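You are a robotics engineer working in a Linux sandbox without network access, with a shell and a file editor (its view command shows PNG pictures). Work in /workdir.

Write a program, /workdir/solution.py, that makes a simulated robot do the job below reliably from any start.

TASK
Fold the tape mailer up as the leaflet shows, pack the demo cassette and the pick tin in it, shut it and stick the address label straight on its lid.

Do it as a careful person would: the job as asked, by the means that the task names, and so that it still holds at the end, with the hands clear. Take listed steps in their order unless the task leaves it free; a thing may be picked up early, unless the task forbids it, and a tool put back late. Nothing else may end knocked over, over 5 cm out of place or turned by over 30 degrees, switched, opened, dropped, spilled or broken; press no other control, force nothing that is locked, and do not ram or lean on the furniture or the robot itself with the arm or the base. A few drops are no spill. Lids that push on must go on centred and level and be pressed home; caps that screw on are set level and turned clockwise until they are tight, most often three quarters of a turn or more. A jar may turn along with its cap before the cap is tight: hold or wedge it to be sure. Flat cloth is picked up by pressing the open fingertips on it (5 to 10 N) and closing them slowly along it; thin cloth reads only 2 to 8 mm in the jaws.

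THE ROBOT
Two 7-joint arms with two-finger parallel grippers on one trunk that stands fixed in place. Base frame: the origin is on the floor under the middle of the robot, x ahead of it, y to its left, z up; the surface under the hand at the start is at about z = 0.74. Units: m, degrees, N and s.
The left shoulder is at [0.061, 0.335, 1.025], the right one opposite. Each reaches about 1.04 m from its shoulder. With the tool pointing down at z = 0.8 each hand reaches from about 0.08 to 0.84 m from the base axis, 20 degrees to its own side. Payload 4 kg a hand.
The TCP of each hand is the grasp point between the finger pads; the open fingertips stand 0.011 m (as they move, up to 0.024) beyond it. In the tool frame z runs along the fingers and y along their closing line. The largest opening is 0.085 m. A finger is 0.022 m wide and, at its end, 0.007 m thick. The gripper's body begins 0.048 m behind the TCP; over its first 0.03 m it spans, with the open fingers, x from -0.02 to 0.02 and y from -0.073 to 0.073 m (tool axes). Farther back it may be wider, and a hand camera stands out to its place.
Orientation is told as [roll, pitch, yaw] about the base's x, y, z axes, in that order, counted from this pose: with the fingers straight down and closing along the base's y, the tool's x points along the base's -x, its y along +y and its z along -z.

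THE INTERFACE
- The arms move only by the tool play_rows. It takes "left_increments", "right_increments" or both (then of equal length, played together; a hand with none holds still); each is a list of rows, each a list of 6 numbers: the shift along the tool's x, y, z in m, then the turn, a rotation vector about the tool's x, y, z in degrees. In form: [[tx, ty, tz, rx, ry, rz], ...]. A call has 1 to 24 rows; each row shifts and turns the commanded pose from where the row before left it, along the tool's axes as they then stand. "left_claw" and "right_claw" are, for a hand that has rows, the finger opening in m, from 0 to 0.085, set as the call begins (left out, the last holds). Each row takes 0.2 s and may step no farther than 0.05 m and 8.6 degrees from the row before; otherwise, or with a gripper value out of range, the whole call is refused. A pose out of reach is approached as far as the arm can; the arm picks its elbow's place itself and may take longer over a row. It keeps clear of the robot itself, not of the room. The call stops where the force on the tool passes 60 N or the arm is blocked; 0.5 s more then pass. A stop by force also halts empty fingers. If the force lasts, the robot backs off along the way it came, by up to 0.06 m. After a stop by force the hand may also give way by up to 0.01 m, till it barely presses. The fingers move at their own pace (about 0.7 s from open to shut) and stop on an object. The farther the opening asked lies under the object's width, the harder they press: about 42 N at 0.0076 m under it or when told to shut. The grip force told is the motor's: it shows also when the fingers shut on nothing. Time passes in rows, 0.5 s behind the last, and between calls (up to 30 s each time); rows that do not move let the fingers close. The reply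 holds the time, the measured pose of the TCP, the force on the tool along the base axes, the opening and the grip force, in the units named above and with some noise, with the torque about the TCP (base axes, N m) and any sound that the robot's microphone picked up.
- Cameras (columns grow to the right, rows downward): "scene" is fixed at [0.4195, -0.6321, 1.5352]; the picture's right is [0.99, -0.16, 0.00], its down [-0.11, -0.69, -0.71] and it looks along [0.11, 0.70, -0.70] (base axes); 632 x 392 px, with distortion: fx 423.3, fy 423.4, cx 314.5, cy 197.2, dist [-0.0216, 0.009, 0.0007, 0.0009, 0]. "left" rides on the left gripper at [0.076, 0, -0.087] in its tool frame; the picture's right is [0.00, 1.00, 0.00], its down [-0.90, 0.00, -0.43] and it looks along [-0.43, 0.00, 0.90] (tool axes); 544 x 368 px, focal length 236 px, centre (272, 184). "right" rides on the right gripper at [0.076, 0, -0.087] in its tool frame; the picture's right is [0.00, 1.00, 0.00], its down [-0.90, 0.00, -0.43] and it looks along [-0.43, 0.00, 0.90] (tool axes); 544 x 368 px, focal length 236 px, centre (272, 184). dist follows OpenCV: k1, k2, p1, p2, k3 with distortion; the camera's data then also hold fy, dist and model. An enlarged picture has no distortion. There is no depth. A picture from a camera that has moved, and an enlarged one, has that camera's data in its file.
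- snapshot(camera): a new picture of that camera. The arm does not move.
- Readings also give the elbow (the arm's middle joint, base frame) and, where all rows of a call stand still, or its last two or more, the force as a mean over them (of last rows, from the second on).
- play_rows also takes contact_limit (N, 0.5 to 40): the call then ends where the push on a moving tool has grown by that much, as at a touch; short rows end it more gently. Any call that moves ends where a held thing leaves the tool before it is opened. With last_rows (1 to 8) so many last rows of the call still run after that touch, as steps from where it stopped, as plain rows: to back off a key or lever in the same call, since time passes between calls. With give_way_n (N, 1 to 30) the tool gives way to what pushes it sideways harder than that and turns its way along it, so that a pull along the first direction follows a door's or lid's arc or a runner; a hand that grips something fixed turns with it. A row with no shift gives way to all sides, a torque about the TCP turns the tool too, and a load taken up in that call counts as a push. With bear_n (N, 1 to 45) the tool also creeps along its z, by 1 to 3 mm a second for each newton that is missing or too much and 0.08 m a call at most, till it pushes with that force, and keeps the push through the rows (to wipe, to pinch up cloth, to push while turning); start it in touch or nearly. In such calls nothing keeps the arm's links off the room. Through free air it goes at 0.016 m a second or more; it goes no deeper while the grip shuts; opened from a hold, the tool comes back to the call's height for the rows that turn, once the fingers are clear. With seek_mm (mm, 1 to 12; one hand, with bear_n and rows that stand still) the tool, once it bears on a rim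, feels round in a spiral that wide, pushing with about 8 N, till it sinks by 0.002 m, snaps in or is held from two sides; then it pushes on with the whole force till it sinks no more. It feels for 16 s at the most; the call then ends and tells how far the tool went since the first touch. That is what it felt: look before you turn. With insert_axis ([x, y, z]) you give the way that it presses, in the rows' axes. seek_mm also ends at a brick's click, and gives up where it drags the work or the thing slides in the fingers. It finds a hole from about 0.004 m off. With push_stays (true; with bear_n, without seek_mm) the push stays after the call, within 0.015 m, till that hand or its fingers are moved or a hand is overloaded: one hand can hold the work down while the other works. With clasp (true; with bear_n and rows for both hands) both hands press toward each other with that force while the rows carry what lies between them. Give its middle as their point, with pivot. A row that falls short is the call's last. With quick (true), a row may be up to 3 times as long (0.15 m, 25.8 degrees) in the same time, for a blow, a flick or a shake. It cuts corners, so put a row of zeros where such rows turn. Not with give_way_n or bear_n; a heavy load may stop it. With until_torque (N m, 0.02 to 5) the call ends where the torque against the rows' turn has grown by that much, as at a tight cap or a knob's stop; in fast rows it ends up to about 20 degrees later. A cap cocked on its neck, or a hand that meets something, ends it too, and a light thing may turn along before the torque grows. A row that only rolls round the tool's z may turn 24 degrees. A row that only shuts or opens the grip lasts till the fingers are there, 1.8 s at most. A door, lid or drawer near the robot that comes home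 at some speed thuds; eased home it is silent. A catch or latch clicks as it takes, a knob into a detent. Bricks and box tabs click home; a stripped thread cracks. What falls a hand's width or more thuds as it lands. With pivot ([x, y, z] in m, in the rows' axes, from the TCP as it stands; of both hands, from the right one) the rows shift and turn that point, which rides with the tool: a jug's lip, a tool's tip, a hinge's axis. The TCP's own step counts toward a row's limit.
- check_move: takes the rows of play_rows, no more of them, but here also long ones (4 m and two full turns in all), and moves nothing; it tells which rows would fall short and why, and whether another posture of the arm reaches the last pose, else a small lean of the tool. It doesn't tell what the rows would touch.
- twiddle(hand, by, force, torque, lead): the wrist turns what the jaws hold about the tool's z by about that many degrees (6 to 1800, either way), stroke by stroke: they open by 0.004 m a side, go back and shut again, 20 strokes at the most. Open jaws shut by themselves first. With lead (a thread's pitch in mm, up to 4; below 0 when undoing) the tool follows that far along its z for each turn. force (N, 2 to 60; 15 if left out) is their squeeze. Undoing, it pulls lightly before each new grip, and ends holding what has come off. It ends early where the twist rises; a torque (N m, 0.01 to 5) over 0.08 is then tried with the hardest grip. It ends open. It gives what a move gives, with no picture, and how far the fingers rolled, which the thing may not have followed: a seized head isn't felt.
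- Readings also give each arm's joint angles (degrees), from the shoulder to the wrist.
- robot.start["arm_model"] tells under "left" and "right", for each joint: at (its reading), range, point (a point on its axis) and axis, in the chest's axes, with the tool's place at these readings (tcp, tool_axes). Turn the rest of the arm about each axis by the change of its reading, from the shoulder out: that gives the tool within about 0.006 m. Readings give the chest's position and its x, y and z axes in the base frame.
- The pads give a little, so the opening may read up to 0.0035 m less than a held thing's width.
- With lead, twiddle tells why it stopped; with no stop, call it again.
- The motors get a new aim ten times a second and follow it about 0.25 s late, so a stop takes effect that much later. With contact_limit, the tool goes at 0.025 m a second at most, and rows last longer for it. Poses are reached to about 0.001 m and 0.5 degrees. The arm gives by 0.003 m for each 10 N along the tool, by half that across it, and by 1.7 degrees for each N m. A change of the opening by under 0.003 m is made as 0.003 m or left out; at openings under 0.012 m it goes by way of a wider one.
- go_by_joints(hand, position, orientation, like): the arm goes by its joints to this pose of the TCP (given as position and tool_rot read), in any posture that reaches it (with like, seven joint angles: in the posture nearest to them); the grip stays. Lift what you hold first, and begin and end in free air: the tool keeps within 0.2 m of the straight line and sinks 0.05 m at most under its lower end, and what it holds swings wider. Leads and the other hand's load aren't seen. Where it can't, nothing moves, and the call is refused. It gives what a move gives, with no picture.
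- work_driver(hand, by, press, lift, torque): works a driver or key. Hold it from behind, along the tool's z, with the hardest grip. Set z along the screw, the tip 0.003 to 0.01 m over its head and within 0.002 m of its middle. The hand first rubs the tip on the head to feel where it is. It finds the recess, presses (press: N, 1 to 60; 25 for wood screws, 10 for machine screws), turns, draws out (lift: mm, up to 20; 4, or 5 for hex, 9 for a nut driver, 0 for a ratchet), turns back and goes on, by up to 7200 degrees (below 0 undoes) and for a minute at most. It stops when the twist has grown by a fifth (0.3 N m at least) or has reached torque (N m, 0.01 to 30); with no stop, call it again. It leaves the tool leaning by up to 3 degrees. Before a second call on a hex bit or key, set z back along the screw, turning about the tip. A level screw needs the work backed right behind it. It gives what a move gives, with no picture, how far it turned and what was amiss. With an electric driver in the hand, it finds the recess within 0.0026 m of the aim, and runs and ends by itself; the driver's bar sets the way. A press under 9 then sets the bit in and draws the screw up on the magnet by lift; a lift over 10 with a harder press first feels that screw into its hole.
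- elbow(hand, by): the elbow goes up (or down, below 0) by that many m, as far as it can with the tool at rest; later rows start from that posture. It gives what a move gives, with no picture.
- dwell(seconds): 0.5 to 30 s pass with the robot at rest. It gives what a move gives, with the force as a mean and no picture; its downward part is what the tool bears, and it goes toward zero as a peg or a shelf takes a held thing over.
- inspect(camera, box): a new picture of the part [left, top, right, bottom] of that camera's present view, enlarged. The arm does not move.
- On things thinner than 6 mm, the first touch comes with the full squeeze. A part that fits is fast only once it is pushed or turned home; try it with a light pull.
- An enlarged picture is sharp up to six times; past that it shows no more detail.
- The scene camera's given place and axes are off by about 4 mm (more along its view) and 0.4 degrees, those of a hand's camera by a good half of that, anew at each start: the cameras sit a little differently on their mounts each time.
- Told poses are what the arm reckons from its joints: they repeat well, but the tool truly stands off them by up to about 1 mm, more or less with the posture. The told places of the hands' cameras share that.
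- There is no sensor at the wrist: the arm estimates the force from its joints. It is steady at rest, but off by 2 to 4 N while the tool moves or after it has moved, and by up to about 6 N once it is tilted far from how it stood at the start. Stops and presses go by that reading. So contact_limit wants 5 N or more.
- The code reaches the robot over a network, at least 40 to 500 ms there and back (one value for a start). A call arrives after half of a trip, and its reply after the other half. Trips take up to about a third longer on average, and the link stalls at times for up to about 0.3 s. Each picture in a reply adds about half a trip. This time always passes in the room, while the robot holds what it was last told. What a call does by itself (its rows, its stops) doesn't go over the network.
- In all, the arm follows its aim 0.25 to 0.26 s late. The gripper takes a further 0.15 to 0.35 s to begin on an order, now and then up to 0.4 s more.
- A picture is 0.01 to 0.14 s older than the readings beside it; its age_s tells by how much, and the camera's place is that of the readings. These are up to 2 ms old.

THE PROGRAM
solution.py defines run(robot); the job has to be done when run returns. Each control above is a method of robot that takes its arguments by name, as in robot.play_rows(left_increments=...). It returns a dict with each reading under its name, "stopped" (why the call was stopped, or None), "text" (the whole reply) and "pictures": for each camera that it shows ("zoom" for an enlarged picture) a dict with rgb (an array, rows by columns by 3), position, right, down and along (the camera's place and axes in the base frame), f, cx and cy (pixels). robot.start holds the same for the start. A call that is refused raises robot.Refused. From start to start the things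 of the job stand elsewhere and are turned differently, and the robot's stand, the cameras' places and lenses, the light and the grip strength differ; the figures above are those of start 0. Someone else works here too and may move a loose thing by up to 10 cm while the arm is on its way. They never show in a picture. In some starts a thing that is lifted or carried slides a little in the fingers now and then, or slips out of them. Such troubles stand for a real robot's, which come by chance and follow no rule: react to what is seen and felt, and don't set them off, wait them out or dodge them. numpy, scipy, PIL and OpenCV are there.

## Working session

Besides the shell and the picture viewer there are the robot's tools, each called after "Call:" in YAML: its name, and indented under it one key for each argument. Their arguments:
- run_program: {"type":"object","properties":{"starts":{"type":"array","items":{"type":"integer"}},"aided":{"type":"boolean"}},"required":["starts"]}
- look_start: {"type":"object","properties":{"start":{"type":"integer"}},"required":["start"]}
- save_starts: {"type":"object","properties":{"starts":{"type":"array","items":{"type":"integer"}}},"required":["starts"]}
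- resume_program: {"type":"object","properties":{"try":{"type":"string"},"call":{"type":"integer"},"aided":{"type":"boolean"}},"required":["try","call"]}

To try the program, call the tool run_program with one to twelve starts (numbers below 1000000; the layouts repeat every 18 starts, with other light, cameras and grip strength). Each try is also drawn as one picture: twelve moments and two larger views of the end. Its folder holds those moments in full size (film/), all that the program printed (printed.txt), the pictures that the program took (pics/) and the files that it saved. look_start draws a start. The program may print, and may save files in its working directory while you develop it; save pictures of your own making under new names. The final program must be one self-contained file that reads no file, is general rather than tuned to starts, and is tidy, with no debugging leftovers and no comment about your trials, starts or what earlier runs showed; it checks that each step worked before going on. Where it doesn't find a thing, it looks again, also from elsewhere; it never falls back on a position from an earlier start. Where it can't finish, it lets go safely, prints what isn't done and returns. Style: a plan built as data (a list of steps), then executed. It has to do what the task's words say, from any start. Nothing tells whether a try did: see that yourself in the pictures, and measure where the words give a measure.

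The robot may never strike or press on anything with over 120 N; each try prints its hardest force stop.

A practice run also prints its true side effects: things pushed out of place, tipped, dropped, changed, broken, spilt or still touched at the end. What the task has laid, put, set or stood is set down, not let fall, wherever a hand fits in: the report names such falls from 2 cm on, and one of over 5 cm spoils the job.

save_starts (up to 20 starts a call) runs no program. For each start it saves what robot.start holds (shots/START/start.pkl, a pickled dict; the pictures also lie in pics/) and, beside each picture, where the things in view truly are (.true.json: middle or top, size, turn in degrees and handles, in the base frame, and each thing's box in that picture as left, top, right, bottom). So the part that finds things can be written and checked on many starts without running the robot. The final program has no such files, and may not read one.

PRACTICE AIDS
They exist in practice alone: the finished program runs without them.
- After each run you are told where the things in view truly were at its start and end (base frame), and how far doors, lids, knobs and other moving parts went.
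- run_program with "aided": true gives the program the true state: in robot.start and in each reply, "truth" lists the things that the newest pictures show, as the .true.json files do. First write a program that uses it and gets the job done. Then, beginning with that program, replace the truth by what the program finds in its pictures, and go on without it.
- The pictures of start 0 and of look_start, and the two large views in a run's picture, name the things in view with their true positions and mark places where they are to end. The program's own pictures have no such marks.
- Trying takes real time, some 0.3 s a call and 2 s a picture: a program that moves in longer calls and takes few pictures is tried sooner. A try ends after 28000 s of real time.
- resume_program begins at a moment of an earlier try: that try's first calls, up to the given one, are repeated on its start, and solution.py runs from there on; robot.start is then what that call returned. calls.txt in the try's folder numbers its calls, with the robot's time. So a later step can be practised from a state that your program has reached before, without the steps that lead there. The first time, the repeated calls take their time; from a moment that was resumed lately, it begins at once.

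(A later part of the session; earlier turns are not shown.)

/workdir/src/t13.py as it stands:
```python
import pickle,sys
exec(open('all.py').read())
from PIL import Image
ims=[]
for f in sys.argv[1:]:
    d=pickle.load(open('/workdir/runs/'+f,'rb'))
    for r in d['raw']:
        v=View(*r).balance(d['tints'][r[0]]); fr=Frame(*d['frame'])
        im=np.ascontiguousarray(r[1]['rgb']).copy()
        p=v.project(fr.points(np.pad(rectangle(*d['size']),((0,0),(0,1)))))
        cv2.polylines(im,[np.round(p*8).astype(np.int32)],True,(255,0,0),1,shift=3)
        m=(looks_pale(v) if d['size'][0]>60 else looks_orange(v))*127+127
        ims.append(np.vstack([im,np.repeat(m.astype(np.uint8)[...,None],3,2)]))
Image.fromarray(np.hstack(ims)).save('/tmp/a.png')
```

Call:
run_program:
  starts: [36,37,39,40,42,43]
  aided: true

```text
start 36: the program ran to its end; ended at 526 s after 305 calls; force stops 0; side effects: none; picture: runs/089_start36/film.png
truly, at the start (base frame, m): tape mailer middle [0.487, 0.148, 0.741], turned -158.0 degrees; demo cassette middle [0.633, 0.389, 0.786], turned -42.0 degrees; tape mailer inside top [0.488, 0.145, 0.743], turned -158.0 degrees; pick tin middle [0.587, 0.337, 0.76], turned -42.0 degrees; address label middle [0.499, -0.251, 0.816], turned -122.0 degrees; tape mailer front wall middle [0.458, 0.219, 0.741], turned to 0.0 degrees (shut 90.0, open 0.0); tape mailer right lid wing middle [0.458, -0.027, 0.741], turned to 0.0 degrees (shut 90.0, open 0.0); tape mailer left front ear middle [0.552, 0.256, 0.741], turned to -0.0 degrees (shut 90.0, open 0.0); tape mailer right back ear middle [0.421, 0.041, 0.741], turned to 0.0 degrees (shut 90.0, open 0.0); tape mailer right inner wall middle [0.327, 0.084, 0.741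], turned to -0.0 degrees (shut 90.0, open 0.0); tape mailer right wall top middle [0.355, 0.095, 0.741], turned to -0.0 degrees (shut 90.0, open 0.0); tape mailer right front ear middle [0.365, 0.18, 0.741], turned to -0.0 degrees (shut 90.0, open 0.0); tape mailer right outer wall middle [0.384, 0.107, 0.741], turned to -0.0 degrees (shut 90.0, open 0.0); order board middle [0.613, 0.367, 0.751], turned -42.0 degrees; tape mailer left outer wall middle [0.589, 0.19, 0.741], turned to -0.0 degrees (shut 90.0, open 0.0); tape mailer lid middle [0.543, 0.008, 0.741], turned to -0.0 degrees (shut 90.0, open 0.0)
truly, at the end (base frame, m): tape mailer middle [0.498, 0.137, 0.741], turned -4.0 degrees; demo cassette middle [0.633, 0.389, 0.786], turned -42.0 degrees; tape mailer inside top [0.499, 0.141, 0.743], turned -4.0 degrees; pick tin middle [0.587, 0.337, 0.76], turned -42.0 degrees; address label middle [0.499, -0.251, 0.816], turned -122.0 degrees; tape mailer left lid wing middle [0.411, 0.198, 0.844], turned to -1.2 degrees (shut 90.0, open 0.0); tape mailer left front ear middle [0.394, 0.089, 0.767], turned to -9.7 degrees (shut 90.0, open 0.0); tape mailer tuck flap middle [0.501, 0.172, 0.906], turned to 51.2 degrees (shut 90.0, open 0.0); tape mailer left inner wall middle [0.327, 0.149, 0.742], turned to -0.1 degrees (shut 90.0, open 0.0); tape mailer left wall top middle [0.357, 0.147, 0.742], turned to -0.2 degrees (shut 90.0, open 0.0); tape mailer left back ear middle [0.401, 0.199, 0.767], turned to -7.3 degrees (shut 90.0, open 0.0); tape mailer left outer wall middle [0.388, 0.145, 0.742], turned to 0.5 degrees (shut 90.0, open 0.0); tape mailer lid middle [0.502, 0.191, 0.844], turned to 6.7 degrees (shut 90.0, open 0.0); tape mailer front wall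 middle [0.495, 0.085, 0.768], turned to 83.1 degrees (shut 90.0, open 0.0); order board middle [0.613, 0.367, 0.751], turned -42.0 degrees; tape mailer right lid wing middle [0.594, 0.186, 0.844], turned to -1.2 degrees (shut 90.0, open 0.0)
truly, parts that move: tape mailer front wall turns from 90 (shut) to 0 (open) degrees: 0 at the start, 0 to 145.5 on the way, 83.1 at the end; tape mailer right lid wing turns from 90 (shut) to 0 (open) degrees: 0 at the start, -9.1 to 1.5 on the way, -1.2 at the end; tape mailer left front ear turns from 90 (shut) to 0 (open) degrees: -0 at the start, -25.5 to 0.1 on the way, -9.7 at the end; tape mailer right back ear turns from 90 (shut) to 0 (open) degrees: 0 at the start, -22.8 to 152.5 on the way, 86.6 at the end; tape mailer right inner wall turns from 90 (shut) to 0 (open) degrees: -0 at the start, -0 to 111.1 on the way, 53.8 at the end; tape mailer right wall top turns from 90 (shut) to 0 (open) degrees: -0 at the start, -0 to 62.2 on the way, 25.9 at the end; tape mailer right front ear turns from 90 (shut) to 0 (open) degrees: -0 at the start, -25.5 to 148.5 on the way, 86.2 at the end; tape mailer right outer wall turns from 90 (shut) to 0 (open) degrees: -0 at the start, -0.2 to 89.6 on the way, 36.7 at the end
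roll the left side over its ears: the left jaws read 0.0 mm
Gave up (it did not work in 3 attempts). Not done: roll the left side over its ears; turn the right ears in; roll the right side over its ears; pack the cassette; pack the pick tin; turn the left wing in; turn the right wing in; bend the tuck flap; shut the lid; stick the label on

start 37: the program ran to its end; ended at 867 s after 419 calls; force stops 0; side effects: none; picture: runs/089_start37/film.png
truly, at the start (base frame, m): tape mailer middle [0.566, -0.045, 0.741], turned 131.0 degrees; demo cassette middle [0.509, 0.263, 0.786], turned 40.0 degrees; tape mailer inside top [0.563, -0.048, 0.743], turned 131.0 degrees; pick tin middle [0.554, 0.209, 0.76], turned 40.0 degrees; address label middle [0.529, -0.319, 0.816], turned -116.0 degrees; order board middle [0.528, 0.24, 0.751], turned 40.0 degrees; tape mailer right inner wall middle [0.453, 0.084, 0.741], turned to -0.0 degrees (shut 90.0, open 0.0); tape mailer right front ear middle [0.556, 0.08, 0.741], turned to -0.0 degrees (shut 90.0, open 0.0); tape mailer left lid wing middle [0.513, -0.214, 0.741], turned to 0.0 degrees (shut 90.0, open 0.0); tape mailer right wall top middle [0.473, 0.062, 0.741], turned to -0.0 degrees (shut 90.0, open 0.0); tape mailer left back ear middle [0.576, -0.171, 0.741], turned to 0.0 degrees (shut 90.0, open 0.0); tape mailer lid middle [0.452, -0.145, 0.741], turned to -0.0 degrees (shut 90.0, open 0.0); tape mailer back wall middle [0.509, -0.096, 0.741], turned to -0.0 degrees (shut 90.0, open 0.0); tape mailer right outer wall middle [0.493, 0.038, 0.741], turned to -0.0 degrees (shut 90.0, open 0.0); label feeder middle [0.579, -0.343, 0.777], turned -116.0 degrees; tape mailer tuck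 flap middle [0.399, -0.192, 0.741], turned to -0.0 degrees (shut 90.0, open 0.0)
truly, at the end (base frame, m): address label middle [0.481, -0.057, 0.796], turned -82.0 degrees; tape mailer right wall top middle [0.472, 0.004, 0.797], turned to 83.8 degrees (shut 90.0, open 0.0); tape mailer left wall top middle [0.495, -0.155, 0.797], turned to 86.2 degrees (shut 90.0, open 0.0); tape mailer right lid wing middle [0.472, -0.004, 0.774], turned to 88.9 degrees (shut 90.0, open 0.0); tape mailer right outer wall middle [0.472, 0.007, 0.769], turned to 89.5 degrees (shut 90.0, open 0.0); tape mailer left lid wing middle [0.492, -0.147, 0.774], turned to 88.9 degrees (shut 90.0, open 0.0); tape mailer left outer wall middle [0.495, -0.158, 0.769], turned to 89.5 degrees (shut 90.0, open 0.0); tape mailer right inner wall middle [0.473, 0.0, 0.771], turned to 95.4 degrees (shut 90.0, open 0.0); tape mailer left inner wall middle [0.494, -0.151, 0.77], turned to 93.1 degrees (shut 90.0, open 0.0); label feeder middle [0.579, -0.343, 0.777], turned -116.0 degrees; tape mailer lid middle [0.483, -0.075, 0.794], turned to 91.5 degrees (shut 90.0, open 0.0); tape mailer back wall middle [0.436, -0.082, 0.769], turned to 91.3 degrees (shut 90.0, open 0.0); tape mailer tuck flap middle [0.529, -0.069, 0.768], turned to 88.0 degrees (shut 90.0, open 0.0); tape mailer front wall middle [0.532, -0.068, 0.769], turned to 89.2 degrees (shut 90.0, open 0.0); order board middle [0.528, 0.24, 0.751], turned 40.0 degrees
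truly, parts that move: tape mailer right inner wall turns from 90 (shut) to 0 (open) degrees: -0 at the start, -0 to 135.8 on the way, 95.4 at the end; tape mailer right front ear turns from 90 (shut) to 0 (open) degrees: -0 at the start, -21.5 to 151 on the way, 89.4 at the end; tape mailer left lid wing turns from 90 (shut) to 0 (open) degrees: 0 at the start, 0 to 149.7 on the way, 88.9 at the end; tape mailer right wall top turns from 90 (shut) to 0 (open) degrees: -0 at the start, -0 to 90.4 on the way, 83.8 at the end; tape mailer left back ear turns from 90 (shut) to 0 (open) degrees: 0 at the start, -23.2 to 162.6 on the way, 89.4 at the end; tape mailer lid turns from 90 (shut) to 0 (open) degrees: -0 at the start, -4.3 to 91.5 on the way, 91.5 at the end; tape mailer back wall turns from 90 (shut) to 0 (open) degrees: -0 at the start, -0 to 146.5 on the way, 91.3 at the end; tape mailer right outer wall turns from 90 (shut) to 0 (open) degrees: -0 at the start, -0.2 to 91 on the way, 89.5 at the end
The mailer is folded, packed, shut and labelled.

start 39: the program ran to its end; ended at 479 s after 331 calls; force stops 0; side effects: none; picture: runs/089_start39/film.png
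truly, at the start (base frame, m): tape mailer middle [0.459, -0.061, 0.741], turned -2.0 degrees; demo cassette middle [0.539, 0.252, 0.786], turned 178.0 degrees; tape mailer inside top [0.459, -0.057, 0.743], turned -2.0 degrees; pick tin middle [0.541, 0.322, 0.76], turned 178.0 degrees; address label middle [0.496, -0.425, 0.816], turned -84.0 degrees; tape mailer right front ear middle [0.557, -0.139, 0.741], turned to -0.0 degrees (shut 90.0, open 0.0); tape mailer front wall middle [0.456, -0.137, 0.741], turned to 0.0 degrees (shut 90.0, open 0.0); tape mailer right outer wall middle [0.57, -0.065, 0.741], turned to -0.0 degrees (shut 90.0, open 0.0); tape mailer right wall top middle [0.601, -0.066, 0.741], turned to -0.0 degrees (shut 90.0, open 0.0); tape mailer left front ear middle [0.355, -0.133, 0.741], turned to -0.0 degrees (shut 90.0, open 0.0); tape mailer right inner wall middle [0.631, -0.067, 0.741], turned to -0.0 degrees (shut 90.0, open 0.0); label feeder middle [0.551, -0.42, 0.777], turned -84.0 degrees; tape mailer tuck flap middle [0.466, 0.161, 0.741], turned to -0.0 degrees (shut 90.0, open 0.0); tape mailer left outer wall middle [0.348, -0.058, 0.741], turned to -0.0 degrees (shut 90.0, open 0.0); tape mailer right back ear middle [0.562, 0.011, 0.741], turned to 0.0 degrees (shut 90.0, open 0.0); tape mailer left lid wing middle [0.372, 0.093, 0.741], turned to 0.0 degrees (shut 90.0, open 0.0)
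truly, at the end (base frame, m): tape mailer middle [0.44, -0.064, 0.741], turned 91.0 degrees; demo cassette middle [0.539, 0.252, 0.786], turned 178.0 degrees; tape mailer inside top [0.436, -0.064, 0.743], turned 91.0 degrees; pick tin middle [0.541, 0.322, 0.76], turned 178.0 degrees; address label middle [0.496, -0.425, 0.816], turned -84.0 degrees; tape mailer right lid wing middle [0.387, 0.027, 0.844], turned to 1.3 degrees (shut 90.0, open 0.0); tape mailer left lid wing middle [0.39, -0.157, 0.844], turned to -0.4 degrees (shut 90.0, open 0.0); tape mailer tuck flap middle [0.393, -0.065, 0.914], turned to 19.5 degrees (shut 90.0, open 0.0); tape mailer right wall top middle [0.439, 0.016, 0.797], turned to 78.6 degrees (shut 90.0, open 0.0); tape mailer left wall top middle [0.442, -0.144, 0.796], turned to 91.9 degrees (shut 90.0, open 0.0); tape mailer lid middle [0.388, -0.065, 0.844], turned to -1.4 degrees (shut 90.0, open 0.0); tape mailer right outer wall middle [0.439, 0.02, 0.769], turned to 89.6 degrees (shut 90.0, open 0.0); tape mailer left outer wall middle [0.442, -0.147, 0.769], turned to 89.5 degrees (shut 90.0, open 0.0); tape mailer right inner wall middle [0.439, 0.013, 0.771], turned to 100.5 degrees (shut 90.0, open 0.0); tape mailer left inner wall middle [0.442, -0.14, 0.77], turned to 87.4 degrees (shut 90.0, open 0.0); tape mailer right front ear middle [0.467, 0.017, 0.768], turned to 89.4 degrees (shut 90.0, open 0.0)
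truly, parts that move: tape mailer right front ear turns from 90 (shut) to 0 (open) degrees: -0 at the start, -24.4 to 149.2 on the way, 89.4 at the end; tape mailer front wall turns from 90 (shut) to 0 (open) degrees: 0 at the start, 0 to 145.1 on the way, 89.3 at the end; tape mailer right outer wall turns from 90 (shut) to 0 (open) degrees: -0 at the start, -0.1 to 91.1 on the way, 89.6 at the end; tape mailer right wall top turns from 90 (shut) to 0 (open) degrees: -0 at the start, -2 to 82.3 on the way, 78.6 at the end; tape mailer left front ear turns from 90 (shut) to 0 (open) degrees: -0 at the start, -24.4 to 157 on the way, 89.4 at the end; tape mailer right inner wall turns from 90 (shut) to 0 (open) degrees: -0 at the start, -0 to 137.4 on the way, 100.5 at the end; tape mailer tuck flap turns from 90 (shut) to 0 (open) degrees: -0 at the start, -0 to 79.3 on the way, 19.5 at the end; tape mailer left outer wall turns from 90 (shut) to 0 (open) degrees: -0 at the start, -1.2 to 90.5 on the way, 89.5 at the end
pack the cassette: the cassette does not stay in its place
pack the cassette: the cassette does not stay in its place
pack the cassette: the cassette does not stay in its place
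Gave up (it did not work in 3 attempts). Not done: pack the cassette; pack the pick tin; turn the left wing in; turn the right wing in; bend the tuck flap; shut the lid; stick the label on

start 40: the program ran to its end; ended at 517 s after 338 calls; force stops 0; side effects: none; picture: runs/089_start40/film.png
truly, at the start (base frame, m): tape mailer middle [0.48, -0.055, 0.741], turned -170.0 degrees; demo cassette middle [0.425, 0.204, 0.786], turned 134.0 degrees; tape mailer inside top [0.481, -0.059, 0.743], turned -170.0 degrees; pick tin middle [0.476, 0.252, 0.76], turned 134.0 degrees; address label middle [0.495, -0.438, 0.816], turned -86.0 degrees; order board middle [0.447, 0.224, 0.751], turned 134.0 degrees; tape mailer left front ear middle [0.567, 0.036, 0.741], turned to -0.0 degrees (shut 90.0, open 0.0); tape mailer tuck flap middle [0.518, -0.274, 0.741], turned to -0.0 degrees (shut 90.0, open 0.0); tape mailer front wall middle [0.467, 0.02, 0.741], turned to 0.0 degrees (shut 90.0, open 0.0); tape mailer lid middle [0.506, -0.204, 0.741], turned to -0.0 degrees (shut 90.0, open 0.0); tape mailer right lid wing middle [0.415, -0.22, 0.741], turned to 0.0 degrees (shut 90.0, open 0.0); tape mailer back wall middle [0.493, -0.131, 0.741], turned to -0.0 degrees (shut 90.0, open 0.0); tape mailer left lid wing middle [0.596, -0.189, 0.741], turned to 0.0 degrees (shut 90.0, open 0.0); label feeder middle [0.549, -0.434, 0.777], turned -86.0 degrees; tape mailer right back ear middle [0.393, -0.146, 0.741], turned to 0.0 degrees (shut 90.0, open 0.0); tape mailer right front ear middle [0.368, 0.002, 0.741], turned to -0.0 degrees (shut 90.0, open 0.0)
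truly, at the end (base frame, m): tape mailer middle [0.402, -0.072, 0.741], turned 99.0 degrees; demo cassette middle [0.425, 0.204, 0.786], turned 134.0 degrees; tape mailer inside top [0.398, -0.073, 0.743], turned 99.0 degrees; pick tin middle [0.476, 0.252, 0.76], turned 134.0 degrees; address label middle [0.495, -0.438, 0.816], turned -86.0 degrees; tape mailer right lid wing middle [0.337, 0.011, 0.844], turned to 1.3 degrees (shut 90.0, open 0.0); tape mailer left lid wing middle [0.365, -0.171, 0.844], turned to 0.6 degrees (shut 90.0, open 0.0); tape mailer tuck flap middle [0.356, -0.079, 0.914], turned to 19.6 degrees (shut 90.0, open 0.0); tape mailer right wall top middle [0.389, 0.007, 0.797], turned to 75.9 degrees (shut 90.0, open 0.0); tape mailer left wall top middle [0.414, -0.151, 0.797], turned to 80.5 degrees (shut 90.0, open 0.0); tape mailer lid middle [0.351, -0.08, 0.844], turned to -1.4 degrees (shut 90.0, open 0.0); tape mailer right outer wall middle [0.389, 0.01, 0.769], turned to 89.7 degrees (shut 90.0, open 0.0); tape mailer right inner wall middle [0.39, 0.003, 0.771], turned to 103.1 degrees (shut 90.0, open 0.0); tape mailer left outer wall middle [0.415, -0.155, 0.769], turned to 89.6 degrees (shut 90.0, open 0.0); tape mailer left inner wall middle [0.414, -0.148, 0.771], turned to 98.6 degrees (shut 90.0, open 0.0); tape mailer right front ear middle [0.417, 0.011, 0.768], turned to 89.4 degrees (shut 90.0, open 0.0)
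truly, parts that move: tape mailer left front ear turns from 90 (shut) to 0 (open) degrees: -0 at the start, -27.9 to 161.2 on the way, 89.4 at the end; tape mailer tuck flap turns from 90 (shut) to 0 (open) degrees: -0 at the start, -0 to 79.3 on the way, 19.6 at the end; tape mailer front wall turns from 90 (shut) to 0 (open) degrees: 0 at the start, 0 to 146.9 on the way, 89.3 at the end; tape mailer lid turns from 90 (shut) to 0 (open) degrees: -0 at the start, -5 to 4.6 on the way, -1.4 at the end; tape mailer right lid wing turns from 90 (shut) to 0 (open) degrees: 0 at the start, 0 to 1.5 on the way, 1.3 at the end; tape mailer back wall turns from 90 (shut) to 0 (open) degrees: -0 at the start, -0.1 to 147.7 on the way, 89.1 at the end; tape mailer left lid wing turns from 90 (shut) to 0 (open) degrees: 0 at the start, 0 to 0.7 on the way, 0.6 at the end; tape mailer right back ear turns from 90 (shut) to 0 (open) degrees: 0 at the start, -26.6 to 154.5 on the way, 89.4 at the end
pack the cassette: the cassette does not stay in its place
pack the cassette: the cassette does not stay in its place
pack the cassette: the cassette does not stay in its place
Gave up (it did not work in 3 attempts). Not done: pack the cassette; pack the pick tin; turn the left wing in; turn the right wing in; bend the tuck flap; shut the lid; stick the label on

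start 42: the program ran to its end; ended at 532 s after 342 calls; force stops 0; side effects: none; picture: runs/089_start42/film.png
truly, at the start (base frame, m): tape mailer middle [0.624, 0.094, 0.742], turned -90.0 degrees; demo cassette middle [0.581, 0.36, 0.786], turned -95.0 degrees; tape mailer inside top [0.628, 0.094, 0.743], turned -90.0 degrees; pick tin middle [0.512, 0.366, 0.76], turned -95.0 degrees; address label middle [0.582, -0.218, 0.816], turned -81.0 degrees; order board middle [0.552, 0.363, 0.752], turned -95.0 degrees; tape mailer left inner wall middle [0.625, 0.266, 0.742], turned to 0.0 degrees (shut 90.0, open 0.0); red synthesizer lead middle [0.796, 0.565, 0.75]; tape mailer left wall top middle [0.625, 0.236, 0.742], turned to -0.0 degrees (shut 90.0, open 0.0); label feeder middle [0.636, -0.209, 0.777], turned -81.0 degrees; tape mailer right front ear middle [0.548, -0.006, 0.742], turned to 0.0 degrees (shut 90.0, open 0.0); yellow synthesizer lead middle [0.797, 0.623, 0.75]; tape mailer left outer wall middle [0.625, 0.205, 0.742], turned to -0.0 degrees (shut 90.0, open 0.0); tape mailer left front ear middle [0.549, 0.196, 0.742], turned to -0.0 degrees (shut 90.0, open 0.0); tape mailer right inner wall middle [0.622, -0.078, 0.742], turned to 0.0 degrees (shut 90.0, open 0.0); tape mailer right wall top middle [0.622, -0.048, 0.742], turned to -0.0 degrees (shut 90.0, open 0.0)
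truly, at the end (base frame, m): tape mailer middle [0.493, 0.073, 0.741], turned 91.0 degrees; demo cassette middle [0.482, 0.078, 0.751], turned -88.0 degrees; tape mailer inside top [0.489, 0.073, 0.743], turned 91.0 degrees; pick tin middle [0.535, 0.373, 0.76], turned -93.0 degrees; address label middle [0.582, -0.218, 0.816], turned -81.0 degrees; tape mailer right lid wing middle [0.44, 0.164, 0.844], turned to 1.3 degrees (shut 90.0, open 0.0); tape mailer left lid wing middle [0.444, -0.02, 0.844], turned to 0.1 degrees (shut 90.0, open 0.0); tape mailer tuck flap middle [0.448, 0.072, 0.914], turned to 18.5 degrees (shut 90.0, open 0.0); tape mailer right wall top middle [0.491, 0.153, 0.798], turned to 72.2 degrees (shut 90.0, open 0.0); tape mailer left wall top middle [0.495, -0.007, 0.797], turned to 81.1 degrees (shut 90.0, open 0.0); tape mailer lid middle [0.442, 0.072, 0.844], turned to -0.8 degrees (shut 90.0, open 0.0); tape mailer right outer wall middle [0.491, 0.157, 0.769], turned to 89.8 degrees (shut 90.0, open 0.0); tape mailer right inner wall middle [0.491, 0.15, 0.772], turned to 106.7 degrees (shut 90.0, open 0.0); tape mailer left outer wall middle [0.495, -0.01, 0.769], turned to 89.5 degrees (shut 90.0, open 0.0); tape mailer left inner wall middle [0.495, -0.003, 0.771], turned to 98.0 degrees (shut 90.0, open 0.0); tape mailer right front ear middle [0.519, 0.154, 0.768], turned to 89.4 degrees (shut 90.0, open 0.0)
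truly, parts that move: tape mailer left inner wall turns from 90 (shut) to 0 (open) degrees: 0 at the start, -0.1 to 136.5 on the way, 98 at the end; tape mailer left wall top turns from 90 (shut) to 0 (open) degrees: -0 at the start, -1 to 81.3 on the way, 81.1 at the end; tape mailer right front ear turns from 90 (shut) to 0 (open) degrees: 0 at the start, -24.1 to 151.5 on the way, 89.4 at the end; tape mailer left outer wall turns from 90 (shut) to 0 (open) degrees: -0 at the start, -0.4 to 90.6 on the way, 89.5 at the end; tape mailer left front ear turns from 90 (shut) to 0 (open) degrees: -0 at the start, -24.1 to 158.4 on the way, 89.4 at the end; tape mailer right inner wall turns from 90 (shut) to 0 (open) degrees: 0 at the start, 0 to 135.9 on the way, 106.7 at the end; tape mailer right wall top turns from 90 (shut) to 0 (open) degrees: -0 at the start, -0.2 to 81.3 on the way, 72.2 at the end; tape mailer front wall turns from 90 (shut) to 0 (open) degrees: -0 at the start, -0 to 145 on the way, 89.2 at the end
pack the pick tin: the left jaws read 45.4 mm
pack the pick tin: the left jaws read 45.4 mm
pack the pick tin: the left jaws read 45.4 mm
Gave up (it did not work in 3 attempts). Not done: pack the pick tin; turn the left wing in; turn the right wing in; bend the tuck flap; shut the lid; stick the label on

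start 43: the program ran to its end; ended at 512 s after 351 calls; force stops 0; side effects: none; picture: runs/089_start43/film.png
truly, at the start (base frame, m): tape mailer middle [0.492, 0.166, 0.742], turned -120.0 degrees; demo cassette middle [0.459, 0.407, 0.786], turned 100.0 degrees; tape mailer inside top [0.495, 0.164, 0.743], turned -120.0 degrees; pick tin middle [0.528, 0.419, 0.76], turned 100.0 degrees; address label middle [0.499, -0.192, 0.816], turned -114.0 degrees; order board middle [0.488, 0.412, 0.752], turned 100.0 degrees; tape mailer left front ear middle [0.478, 0.291, 0.742], turned to -0.0 degrees (shut 90.0, open 0.0); tape mailer left inner wall middle [0.578, 0.314, 0.742], turned to -0.0 degrees (shut 90.0, open 0.0); tape mailer left wall top middle [0.563, 0.288, 0.742], turned to -0.0 degrees (shut 90.0, open 0.0); tape mailer left outer wall middle [0.548, 0.262, 0.742], turned to -0.0 degrees (shut 90.0, open 0.0); tape mailer right inner wall middle [0.406, 0.017, 0.742], turned to -0.0 degrees (shut 90.0, open 0.0); tape mailer right wall top middle [0.421, 0.043, 0.742], turned to -0.0 degrees (shut 90.0, open 0.0); tape mailer right outer wall middle [0.436, 0.069, 0.742], turned to -0.0 degrees (shut 90.0, open 0.0); tape mailer front wall middle [0.426, 0.204, 0.742], turned to 0.0 degrees (shut 90.0, open 0.0); tape mailer right front ear middle [0.376, 0.116, 0.742], turned to 0.0 degrees (shut 90.0, open 0.0); tape mailer right back ear middle [0.506, 0.04, 0.742], turned to -0.0 degrees (shut 90.0, open 0.0)
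truly, at the end (base frame, m): tape mailer middle [0.414, 0.119, 0.741], turned 82.0 degrees; demo cassette middle [0.459, 0.408, 0.786], turned 100.0 degrees; tape mailer inside top [0.41, 0.119, 0.743], turned 82.0 degrees; pick tin middle [0.528, 0.42, 0.76], turned 100.0 degrees; address label middle [0.499, -0.192, 0.816], turned -114.0 degrees; tape mailer right lid wing middle [0.376, 0.217, 0.844], turned to 1.2 degrees (shut 90.0, open 0.0); tape mailer left lid wing middle [0.351, 0.035, 0.844], turned to 0.1 degrees (shut 90.0, open 0.0); tape mailer tuck flap middle [0.37, 0.125, 0.913], turned to 22.7 degrees (shut 90.0, open 0.0); tape mailer left inner wall middle [0.396, -0.013, 0.798], turned to 68.2 degrees (shut 90.0, open 0.0); tape mailer lid middle [0.363, 0.126, 0.844], turned to -1.2 degrees (shut 90.0, open 0.0); tape mailer right wall top middle [0.425, 0.198, 0.797], turned to 81.5 degrees (shut 90.0, open 0.0); tape mailer left wall top middle [0.395, -0.015, 0.769], turned to 2.7 degrees (shut 90.0, open 0.0); tape mailer left back ear middle [0.375, 0.041, 0.768], turned to 82.8 degrees (shut 90.0, open 0.0); tape mailer right back ear middle [0.397, 0.202, 0.768], turned to 89.4 degrees (shut 90.0, open 0.0); tape mailer right outer wall middle [0.425, 0.201, 0.769], turned to 89.5 degrees (shut 90.0, open 0.0); tape mailer right inner wall middle [0.424, 0.194, 0.771], turned to 97.7 degrees (shut 90.0, open 0.0)
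truly, parts that move: tape mailer left front ear turns from 90 (shut) to 0 (open) degrees: -0 at the start, -26.4 to 157.8 on the way, 81.3 at the end; tape mailer left inner wall turns from 90 (shut) to 0 (open) degrees: -0 at the start, -0 to 115.5 on the way, 68.2 at the end; tape mailer left wall top turns from 90 (shut) to 0 (open) degrees: -0 at the start, -0.8 to 15.5 on the way, 2.7 at the end; tape mailer left outer wall turns from 90 (shut) to 0 (open) degrees: -0 at the start, -0.4 to 58 on the way, 28.3 at the end; tape mailer right inner wall turns from 90 (shut) to 0 (open) degrees: -0 at the start, -0 to 134.8 on the way, 97.7 at the end; tape mailer right wall top turns from 90 (shut) to 0 (open) degrees: -0 at the start, -0 to 93.9 on the way, 81.5 at the end; tape mailer right outer wall turns from 90 (shut) to 0 (open) degrees: -0 at the start, -0.2 to 92.3 on the way, 89.5 at the end; tape mailer front wall turns from 90 (shut) to 0 (open) degrees: 0 at the start, 0 to 145.8 on the way, 88.4 at the end
roll the right side over its ears: out of reach, approached as far as the arm can: row 1 (row 1: the arm would meet the other arm; short by 0.021 m and 0.0 degrees)
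roll the right side over its ears: the right jaws read 0.0 mm
Gave up (it did not work in 3 attempts). Not done: roll the right side over its ears; pack the cassette; pack the pick tin; turn the left wing in; turn the right wing in; bend the tuck flap; shut the lid; stick the label on
```

```bash
/workdir/dev/S; grep -h END /workdir/runs/089*/log.txt
```

```text
== 089_start36
0@0 find-tin 0.56  [1.3 -0.3 1.5] 0.1 find-cassette 0.60  [-4.8 -0.7 1.4] 0.1 find-label 0.72  [1.7 1.2 1.1] -0.5 | edge 303.0 table 741.5
1@15 <front=37/38>
2@37 <front=84/84>
3@55 >[664, 0, 98] <front=83> <front=83 back=34 lid=-2/1 tuck=22/22>
4@93 <front=83 back=83 lid=2/1 tuck=25/25>
5@108 >[424, 96, 90] <front=83 back=80> <front=75 back=74>
6@137 left-tool <front=83 back=81/82 Louter=41/39> left-tool left-tool <front=83 back=85/83 Louter=37/36> >[424, 108, 90] | PRINT roll the left side over its ears: the left jaws read 0.0 mm <front=83/83 back=87/84 lid=2/7 tuck=20/51 Louter=52> | PRINT Gave up (it did not work in 3 attempts). Not done: roll the left side over its ears; turn the right ears | END call 305 real 920
== 089_start37
0@0 find-tin 0.53  [-0.8 0.3 0.5] -0.6 find-cassette 0.69  [6.1 -0.9 0.4] -0.1 find-label 0.67  [0.3 -0.8 0.3] -0.1 | edge 351.0 table 740.6
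1@15 <front=41>
2@42 <front=83/83>
3@60 >[688, -36, 90] <front=83> <front=83 back=33 lid=0/1 tuck=21/22>
4@98 <front=82 back=84 lid=2/2 tuck=26/26>
5@113 >[424, -96, 90] <front=83 back=79> <front=76 back=75>
6@142 left-tool click <front=87 back=87 Louter=89/90>
7@191 >[436, 12, 90] <front=87 back=88> <front=87 back=89>
8@221 left-tool click <front=89 back=89 Router=90/90>
9@266 find-cassette 0.82  [6.3 -0.4 0.5] -0.3 | top#24 0.80 [0.2 0.4 -0.] 0.1 <front=89 back=89> | shows 0.96
10@284 >[484, -72, 98] <front=88 back=89> find-tin 0.76  [0.7 0.6 0.6] -0.2 | top#28 0.86 [2.6 -0.2 0.1] 0.2 <front=88 back=89> | shows 0.90
11@309 <front=89 back=90 Lwing=88/86>
12@327 <front=89 back=90 Rwing=89/86>
13@345 <front=89 back=90 tuck=64/65 Rwing=90/86>
14@363 left-tool <front=89 back=91 lid=90 tuck=88>
15@391 find-label 0.88  [0.3 -1.1 1.] 0.1 | top#39 0.98 [1.7 1.2 0.] -0.1 <front=89 back=92> | top#41 0.75 [1.3 0.6 0.] -0.6 | PRINT The mailer is folded, packed, shut and labelled. | END call 419 real 1701
== 089_start39
0@0 find-tin 0.44  [-0.4 -0.6 0.1] 0.7 find-cassette 0.59  [-5.3 1. 0.1] -0.3 find-label 0.67  [-1. 0.4 -0.4] -0.4 | edge 303.0 table 740.1
1@15 <front=37/38>
2@37 <front=83/83>
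3@55 >[604, -84, 98] <front=83/83> <front=83 back=33 lid=0/1 tuck=22/22>
4@93 <front=82 back=84 lid=1/1 tuck=26/25>
5@108 >[436, -60, 90] <front=82 back=81> <front=76 back=74>
6@137 left-tool click <front=76 back=87 Louter=88/90>
7@182 <front=87 back=88>
8@204 left-tool click <front=88 back=89 Router=90/90>
9@253 find-cassette 0.83  [-5.4 0.7 0.1] -0.2 | top#23 0.42 [0.2 -0.6 0.] -0.5 find-cassette 0.83  [-5.2 0.5 0.1] -0.1 | top#25 0.44 [-0.1 -0.4 -0.] -0.4 find-cassette 0.82  [5.4 -0.5 0.1] -0.3 | top#27 0.43 [0.1 -0.5 0.] -0.6 | PRINT pack the cassette: the cassette does not stay in its place <front=88 back=89> | shows 0.00 find-cassette 0.83  [5.1 -0.7 0.1] -0.1 | top#30 0.38 [-0.9 -0.5 -0.] -0.0 find-cassette 0.83  [-5.4 0.5 0.1] -0.1 | top#32 0.41 [0.2 -0.2 0.] -0.3 find-cassette 0.83  [5.3 -0.5 0.1] -0.2 | top#34 0.43 [-0.2 -0.6 0.] -0.5 | PRINT pack the cassette: the cassette does not stay in its place <front=88 back=89> | shows 0.00 find-cassette 0.83  [5.3 -0.7 0.1] -0.2 | top#37 0.42 [0.1 -0.8 0.] -0.3 find-cassette 0.83  [-5.3 0.6 0.1] -0.2 | top#39 0.44 [0.1 -0.2 0.] -0.2 find-cassette 0.83  [5.4 -0.7 0.1] -0.2 | top#41 0.41 [0.3 -0.2 0.] -0.0 | PRINT pack the cassette: the cassette does not stay in its place <front=88 back=89> | shows 0.00 | PRINT Gave up (it did not work in 3 attempts). Not done: pack the cassette; pack the pick tin; turn the left w | END call 331 real 928
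== 089_start40
0@0 find-tin 0.51  [-0.9 1.3 -0.8] -1.2 find-cassette 0.72  [4.5 -0.3 -0.8] -0.2 find-label 0.72  [-1.1 0.8 -0.8] -0.1 | edge 249.0 table 739.2
1@15 <front=37/38>
2@37 <front=83/84>
3@55 >[592, -72, 98] <front=83/84> <front=83 back=33 lid=-0/1 tuck=21/22>
4@93 <front=83 back=83 lid=2/1 tuck=26/26>
5@108 >[400, -156, 90] <front=83 back=80> <front=76 back=73>
6@137 left-tool click <front=79 back=87 Louter=87/90>
7@185 >[400, -72, 98] <front=87 back=88> <front=87 back=88>
8@215 left-tool click <front=88 back=89 Louter=87/90 Router=90/90>
9@260 find-cassette 0.85  [4.2 -0.7 -0.8] -0.2 | top#24 0.72 [0.6 0.3 -0.] 0.0 find-cassette 0.85  [4.2 -0.6 -0.8] -0.2 | top#26 0.71 [1. -0.1 -0.1] -0.2 find-cassette 0.85  [4.2 -0.5 -0.8] -0.2 | top#28 0.72 [0.8 -0.4 -0.] -0.1 | PRINT pack the cassette: the cassette does not stay in its place <front=88 back=89 Louter=87/90> | shows 0.00 find-cassette 0.85  [4.2 -0.6 -0.8] -0.2 | top#31 0.70 [0.5 0. -0.] -0.1 find-cassette 0.84  [4.3 -0.6 -0.8] -0.2 | top#33 0.71 [0.7 0.3 -0.] 0.0 find-cassette 0.84  [4.3 -0.7 -0.8] -0.2 | top#35 0.70 [0.6 -0.1 -0.] -0.1 | PRINT pack the cassette: the cassette does not stay in its place <front=88 back=89 Louter=87/90> | shows 0.00 find-cassette 0.84  [4.2 -0.5 -0.8] -0.2 | top#38 0.71 [0.5 -0.1 -0.] 0.0 find-cassette 0.84  [4.4 -0.7 -0.7] -0.2 | top#40 0.70 [0.4 0.3 -0.] 0.0 find-cassette 0.84  [4.3 -0.6 -0.8] -0.2 | top#42 0.70 [0.7 -0. -0.] -0.1 | PRINT pack the cassette: the cassette does not stay in its place <front=88 back=89 Louter=87/90> | shows 0.00 | PRINT Gave up (it did not work in 3 attempts). Not done: pack the cassette; pack the pick tin; turn the left w | END call 338 real 991
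== 089_start42
0@0 find-tin 0.54  [-0.6 -0.1 -1.7] -0.2 find-cassette 0.56  [-4.5 0.1 -1.7] -0.1 find-label 0.71  [0.4 0.8 -0.9] -0.2 | edge 399.0 table 739.4
1@15 COST2.5 <front=39/38>
2@37 COST1.5 <front=83/83>
3@55 >[676, 84, 98] <front=82> COST1.5 <front=82 back=35 lid=-1/1 tuck=22/21>
4@94 COST0.6 <front=82 back=83 lid=1/1 tuck=24/25>
5@109 >[472, 24, 90] <front=82 back=78> <front=75 back=74>
6@138 left-tool left-tool click <q0.64 front=76 back=87 Louter=89/90>
7@185 >[484, 132, 90] <front=86 back=87 tuck=20/23> <front=87 back=88>
8@215 >[508, 108, 66] <front=87 back=88> left-tool left-tool click <front=88 back=89 Router=87/90>
9@270 >[496, 72, 90] <front=88 back=90> find-cassette 0.80  [-5. 0.1 -0.6] -0.0 | top#26 0.83 [-0.4 0.4 -0.1] -0.2 <front=87 back=90> | shows 0.97
10@296 find-tin 0.78  [0.6 -0.2 -0.6] -0.0 | top#29 0.79 [10.3 -28.7 0.1] -1.2 find-tin 0.62  [0.8 0.4 -0.6] 0.7 | top#31 0.79 [2.5 -0.1 0.1] -0.6 | PRINT pack the pick tin: the left jaws read 45.4 mm <front=87 back=90> | shows 0.00 find-tin 0.76  [0.6 0.2 -0.6] 0.5 | top#34 0.92 [2.5 0.5 0.1] -0.3 | PRINT pack the pick tin: the left jaws read 45.4 mm <front=87 back=90> | shows 0.00 find-tin 0.77  [0.3 -0.5 -0.6] -0.2 | top#37 0.92 [2.4 0.4 0.1] -0.5 | PRINT pack the pick tin: the left jaws read 45.4 mm <front=87 back=90> | shows 0.00 | PRINT Gave up (it did not work in 3 attempts). Not done: pack the pick tin; turn the left wing in; turn the ri | END call 342 real 1046
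== 089_start43
0@0 find-tin 0.61  [-0.4 1.8 -0.4] -0.5 find-cassette 0.62  [6. 1. -0.4] -0.6 find-label 0.68  [-0.5 0.6 0.5] 0.0 | edge 303.0 table 740.6
1@15 COST0.6 <front=38/37>
2@37 COST0.9 <front=83/83>
3@55 >[616, 96, 106] <front=83/84> <front=83 back=34 lid=-1/1 tuck=24/22>
4@94 <front=82 back=83 lid=1/2 tuck=26/25>
5@109 >[400, 48, 82] <front=82 back=80> <front=76 back=73>
6@138 left-tool left-tool click <front=86 back=88 Louter=89/90>
7@189 >[400, 144, 90] <front=87 back=88> <front=87 back=89>
8@219 !235 right hand out of reach, approached as far as the arm can: row 8 (row 8: the arm would meet the other arm; short by 0.011 !237 right hand out of reach, approached as far as the arm can: row 1 (row 1: the arm would meet the other arm; short by 0.021 | PRINT roll the right side over its ears: out of reach, approached as far as the arm can: row 1 (row 1: the arm !239 right hand out of reach, approached as far as the arm can: row 1 (row 1: the arm would meet the other arm; short by 0.03  <front=88 back=89 Router=29> >[412, 108, 82] <front=88 back=89> left-tool left-tool left-tool left-tool left-tool <front=88 back=90 RfrontE=82/79 Router=21> >[412, 120, 82] <front=89 back=90 RfrontE=82/79> | PRINT roll the right side over its ears: the right jaws read 0.0 mm <front=88 back=90 Router=28/28> | PRINT Gave up (it did not work in 3 attempts). Not done: roll the right side over its ears; pack the cassette; | END call 351 real 1042
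END call 305 real 920
END call 419 real 1701
END call 331 real 928
END call 338 real 991
END call 342 real 1046
END call 351 real 1042
```

View /workdir/runs/089_start37/film.png

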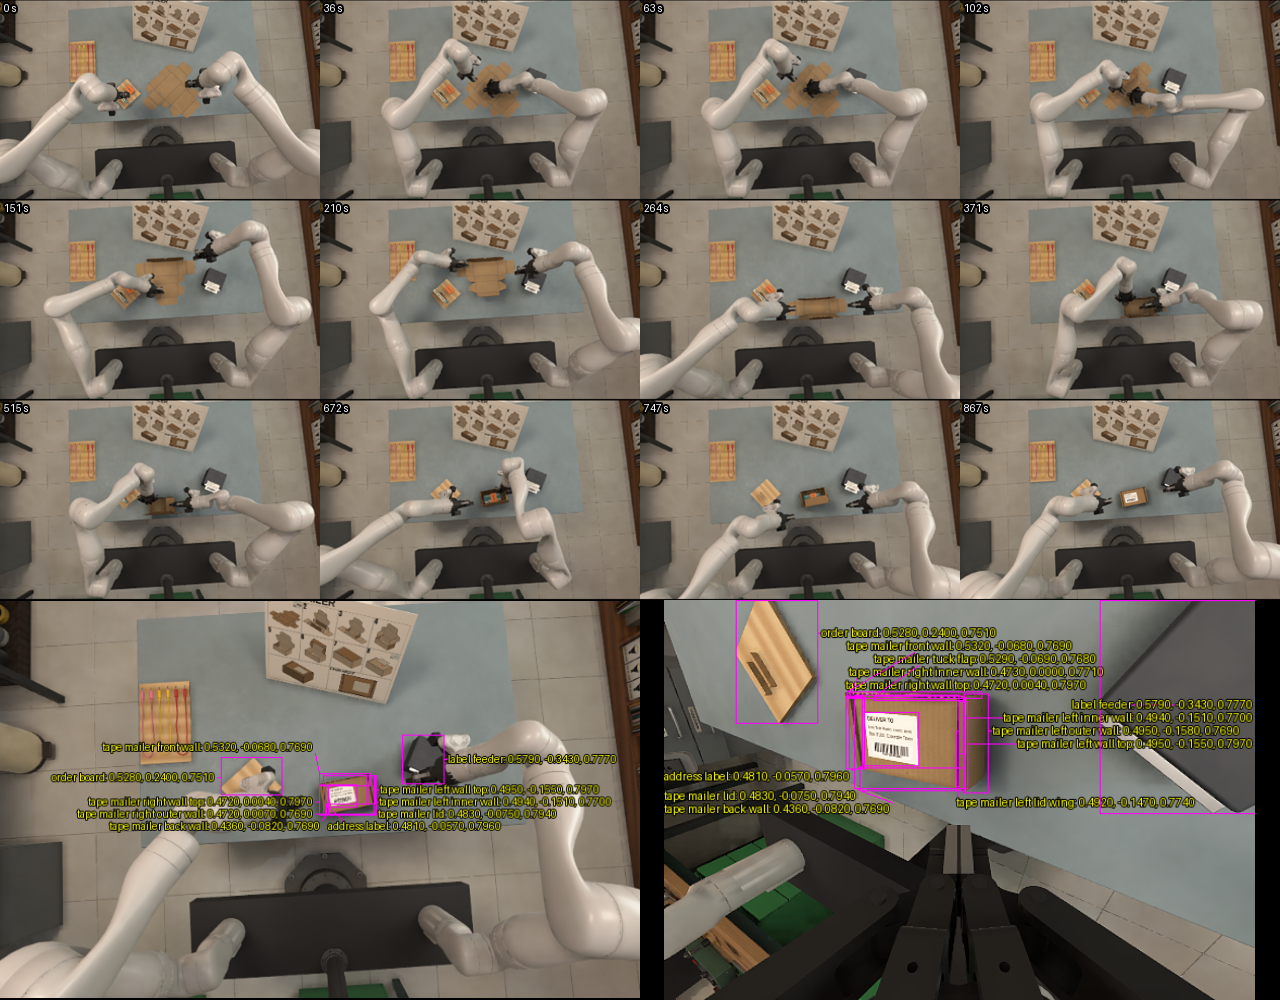

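```bash
cd /workdir/src; python3 t13.py 089_start39/top023.pkl 089_start40/top024.pkl 089_start42/top031.pkl; grep -n -A60 "STEP 6" ../runs/089_start36/log.txt | cut -c1-170
```

```text
57:STEP 6 roll the left side over its ears call 137 t=244/469
58-  play c137 cost 0.12
59-   hold r F [ 0.9 -0.5 18.6] aim off [ -5.2   4.  -14.7]
60-  glance#16 c142 q0.68 (424 96 90) err [1.2 0.7] 0.2 RfrontE=-1/-10 RbackE=-1/-7
61-   give l [-0.1  0.7  2. ]
62-   give l [2.9 0.3 2. ]
63-   give l [2.9 0.8 0.6]
64-   width left 3.1
65-   give l [-1.4  1.1  9.4]
66-   TEXT 164 stopped in row 2 (left hand): the held thing left the tool; the commanded pose is now the measured one
67-   ARMS 144 44 44 click_side
68-   ARMS 144 44 44 click_side
69-   hold r F [ 0.7 -0.8 -1.3] aim off [-10.5   7.7 -25.6]
70-   ARMS 148 44 44 click_side
71-   ARMS 148 44 44 click_side
72-   hold r F [0.1 0.5 0.7] aim off [-13.6   9.  -29.9]
73-   ARMS 148 44 44 click_side
74-   ARMS 147 44 44 click_side
75-   hold r F [0.  0.2 1.2] aim off [-14.9  11.3 -32.7]
76-   ARMS 146 44 44 click_side
77-   ARMS 148 44 44 click_side
78-   hold r F [-0.  -1.   0.6] aim off [-15.8  10.8 -34.1]
79-   ARMS 148 44 44 click_side
80-   ARMS 147 44 44 click_side
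81-   hold r F [-0.2 -0.1 -1.1] aim off [-15.8  12.1 -34.1]
82-   ARMS 147 44 44 click_side
83-  look#17 c220 q0.83 (433 152 85) err [ 0.6 -0.4] -0.3 front=83/? back=81/82 Louter=41/39 Ltop=12/27 Linner=64/51 RbackE=-1/-7
84-  play c220 cost 0.09
85-   hold r F [-0.1  0.5 19.5] aim off [ -6.3   4.7 -16.3]
86-  glance#18 c225 q0.70 (433 152 85) err [0.7 0.9] -0.1 RfrontE=-1/-10 RbackE=-1/-7
87-   TEXT 232 stopped in row 3 (left hand): the held thing left the tool; the commanded pose is now the measured one
88-   ARMS 146 44 44 click_side
89-   ARMS 146 44 44 click_side
90-   hold r F [ 0.4 -1.2  1.1] aim off [-11.7   6.5 -25.6]
91-   TEXT 243 stopped in row 6 (left hand): the held thing left the tool; the commanded pose is now the measured one
92-   ARMS 148 44 44 click_side
93-   ARMS 148 44 44 click_side
94-   hold r F [ 0.1 -0.7  0.7] aim off [-14.5   7.7 -29.9]
95-   ARMS 148 44 44 click_side
96-   ARMS 146 44 44 click_side
97-   hold r F [ 0.7 -0.1 -0.4] aim off [-15.5   9.2 -32.7]
98-   ARMS 147 44 44 click_side
99-   ARMS 148 44 44 click_side
100-   hold r F [ 0.4 -1.   0.9] aim off [-17.    9.5 -34.1]
101-   ARMS 148 44 44 click_side
102-   ARMS 146 44 44 click_side
103-   hold r F [-0.4  0.1  0.4] aim off [-16.9   9.2 -34.1]
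104-   ARMS 147 44 44 click_side
105-  look#19 c294 q0.86 (445 213 66) err [0.3 1. ] -0.3 front=83/? back=85/83 Louter=37/36 Ltop=13/26 Linner=65/54 RfrontE=-1/-10
106-  slide to [424.  108.  741.5] 90.0
107-   width left 0.0
108-PRINT roll the left side over its ears: the left jaws read 0.0 mm
109-  look#20 c305 q0.74 (498 138 -4) err [-0.1  1.3] 0.0 front=83/83 back=87/84 lid=2/7 tuck=20/51 Louter=52/? Ltop=41/? Linner=68/? RfrontE=-1/-10 RbackE=-1/-7
110-PRINT Gave up (it did not work in 3 attempts). Not done: roll the left side over its ears; turn the right ears in; roll the right side over its ears; pack the cassett
111-END call 305 real 920
```

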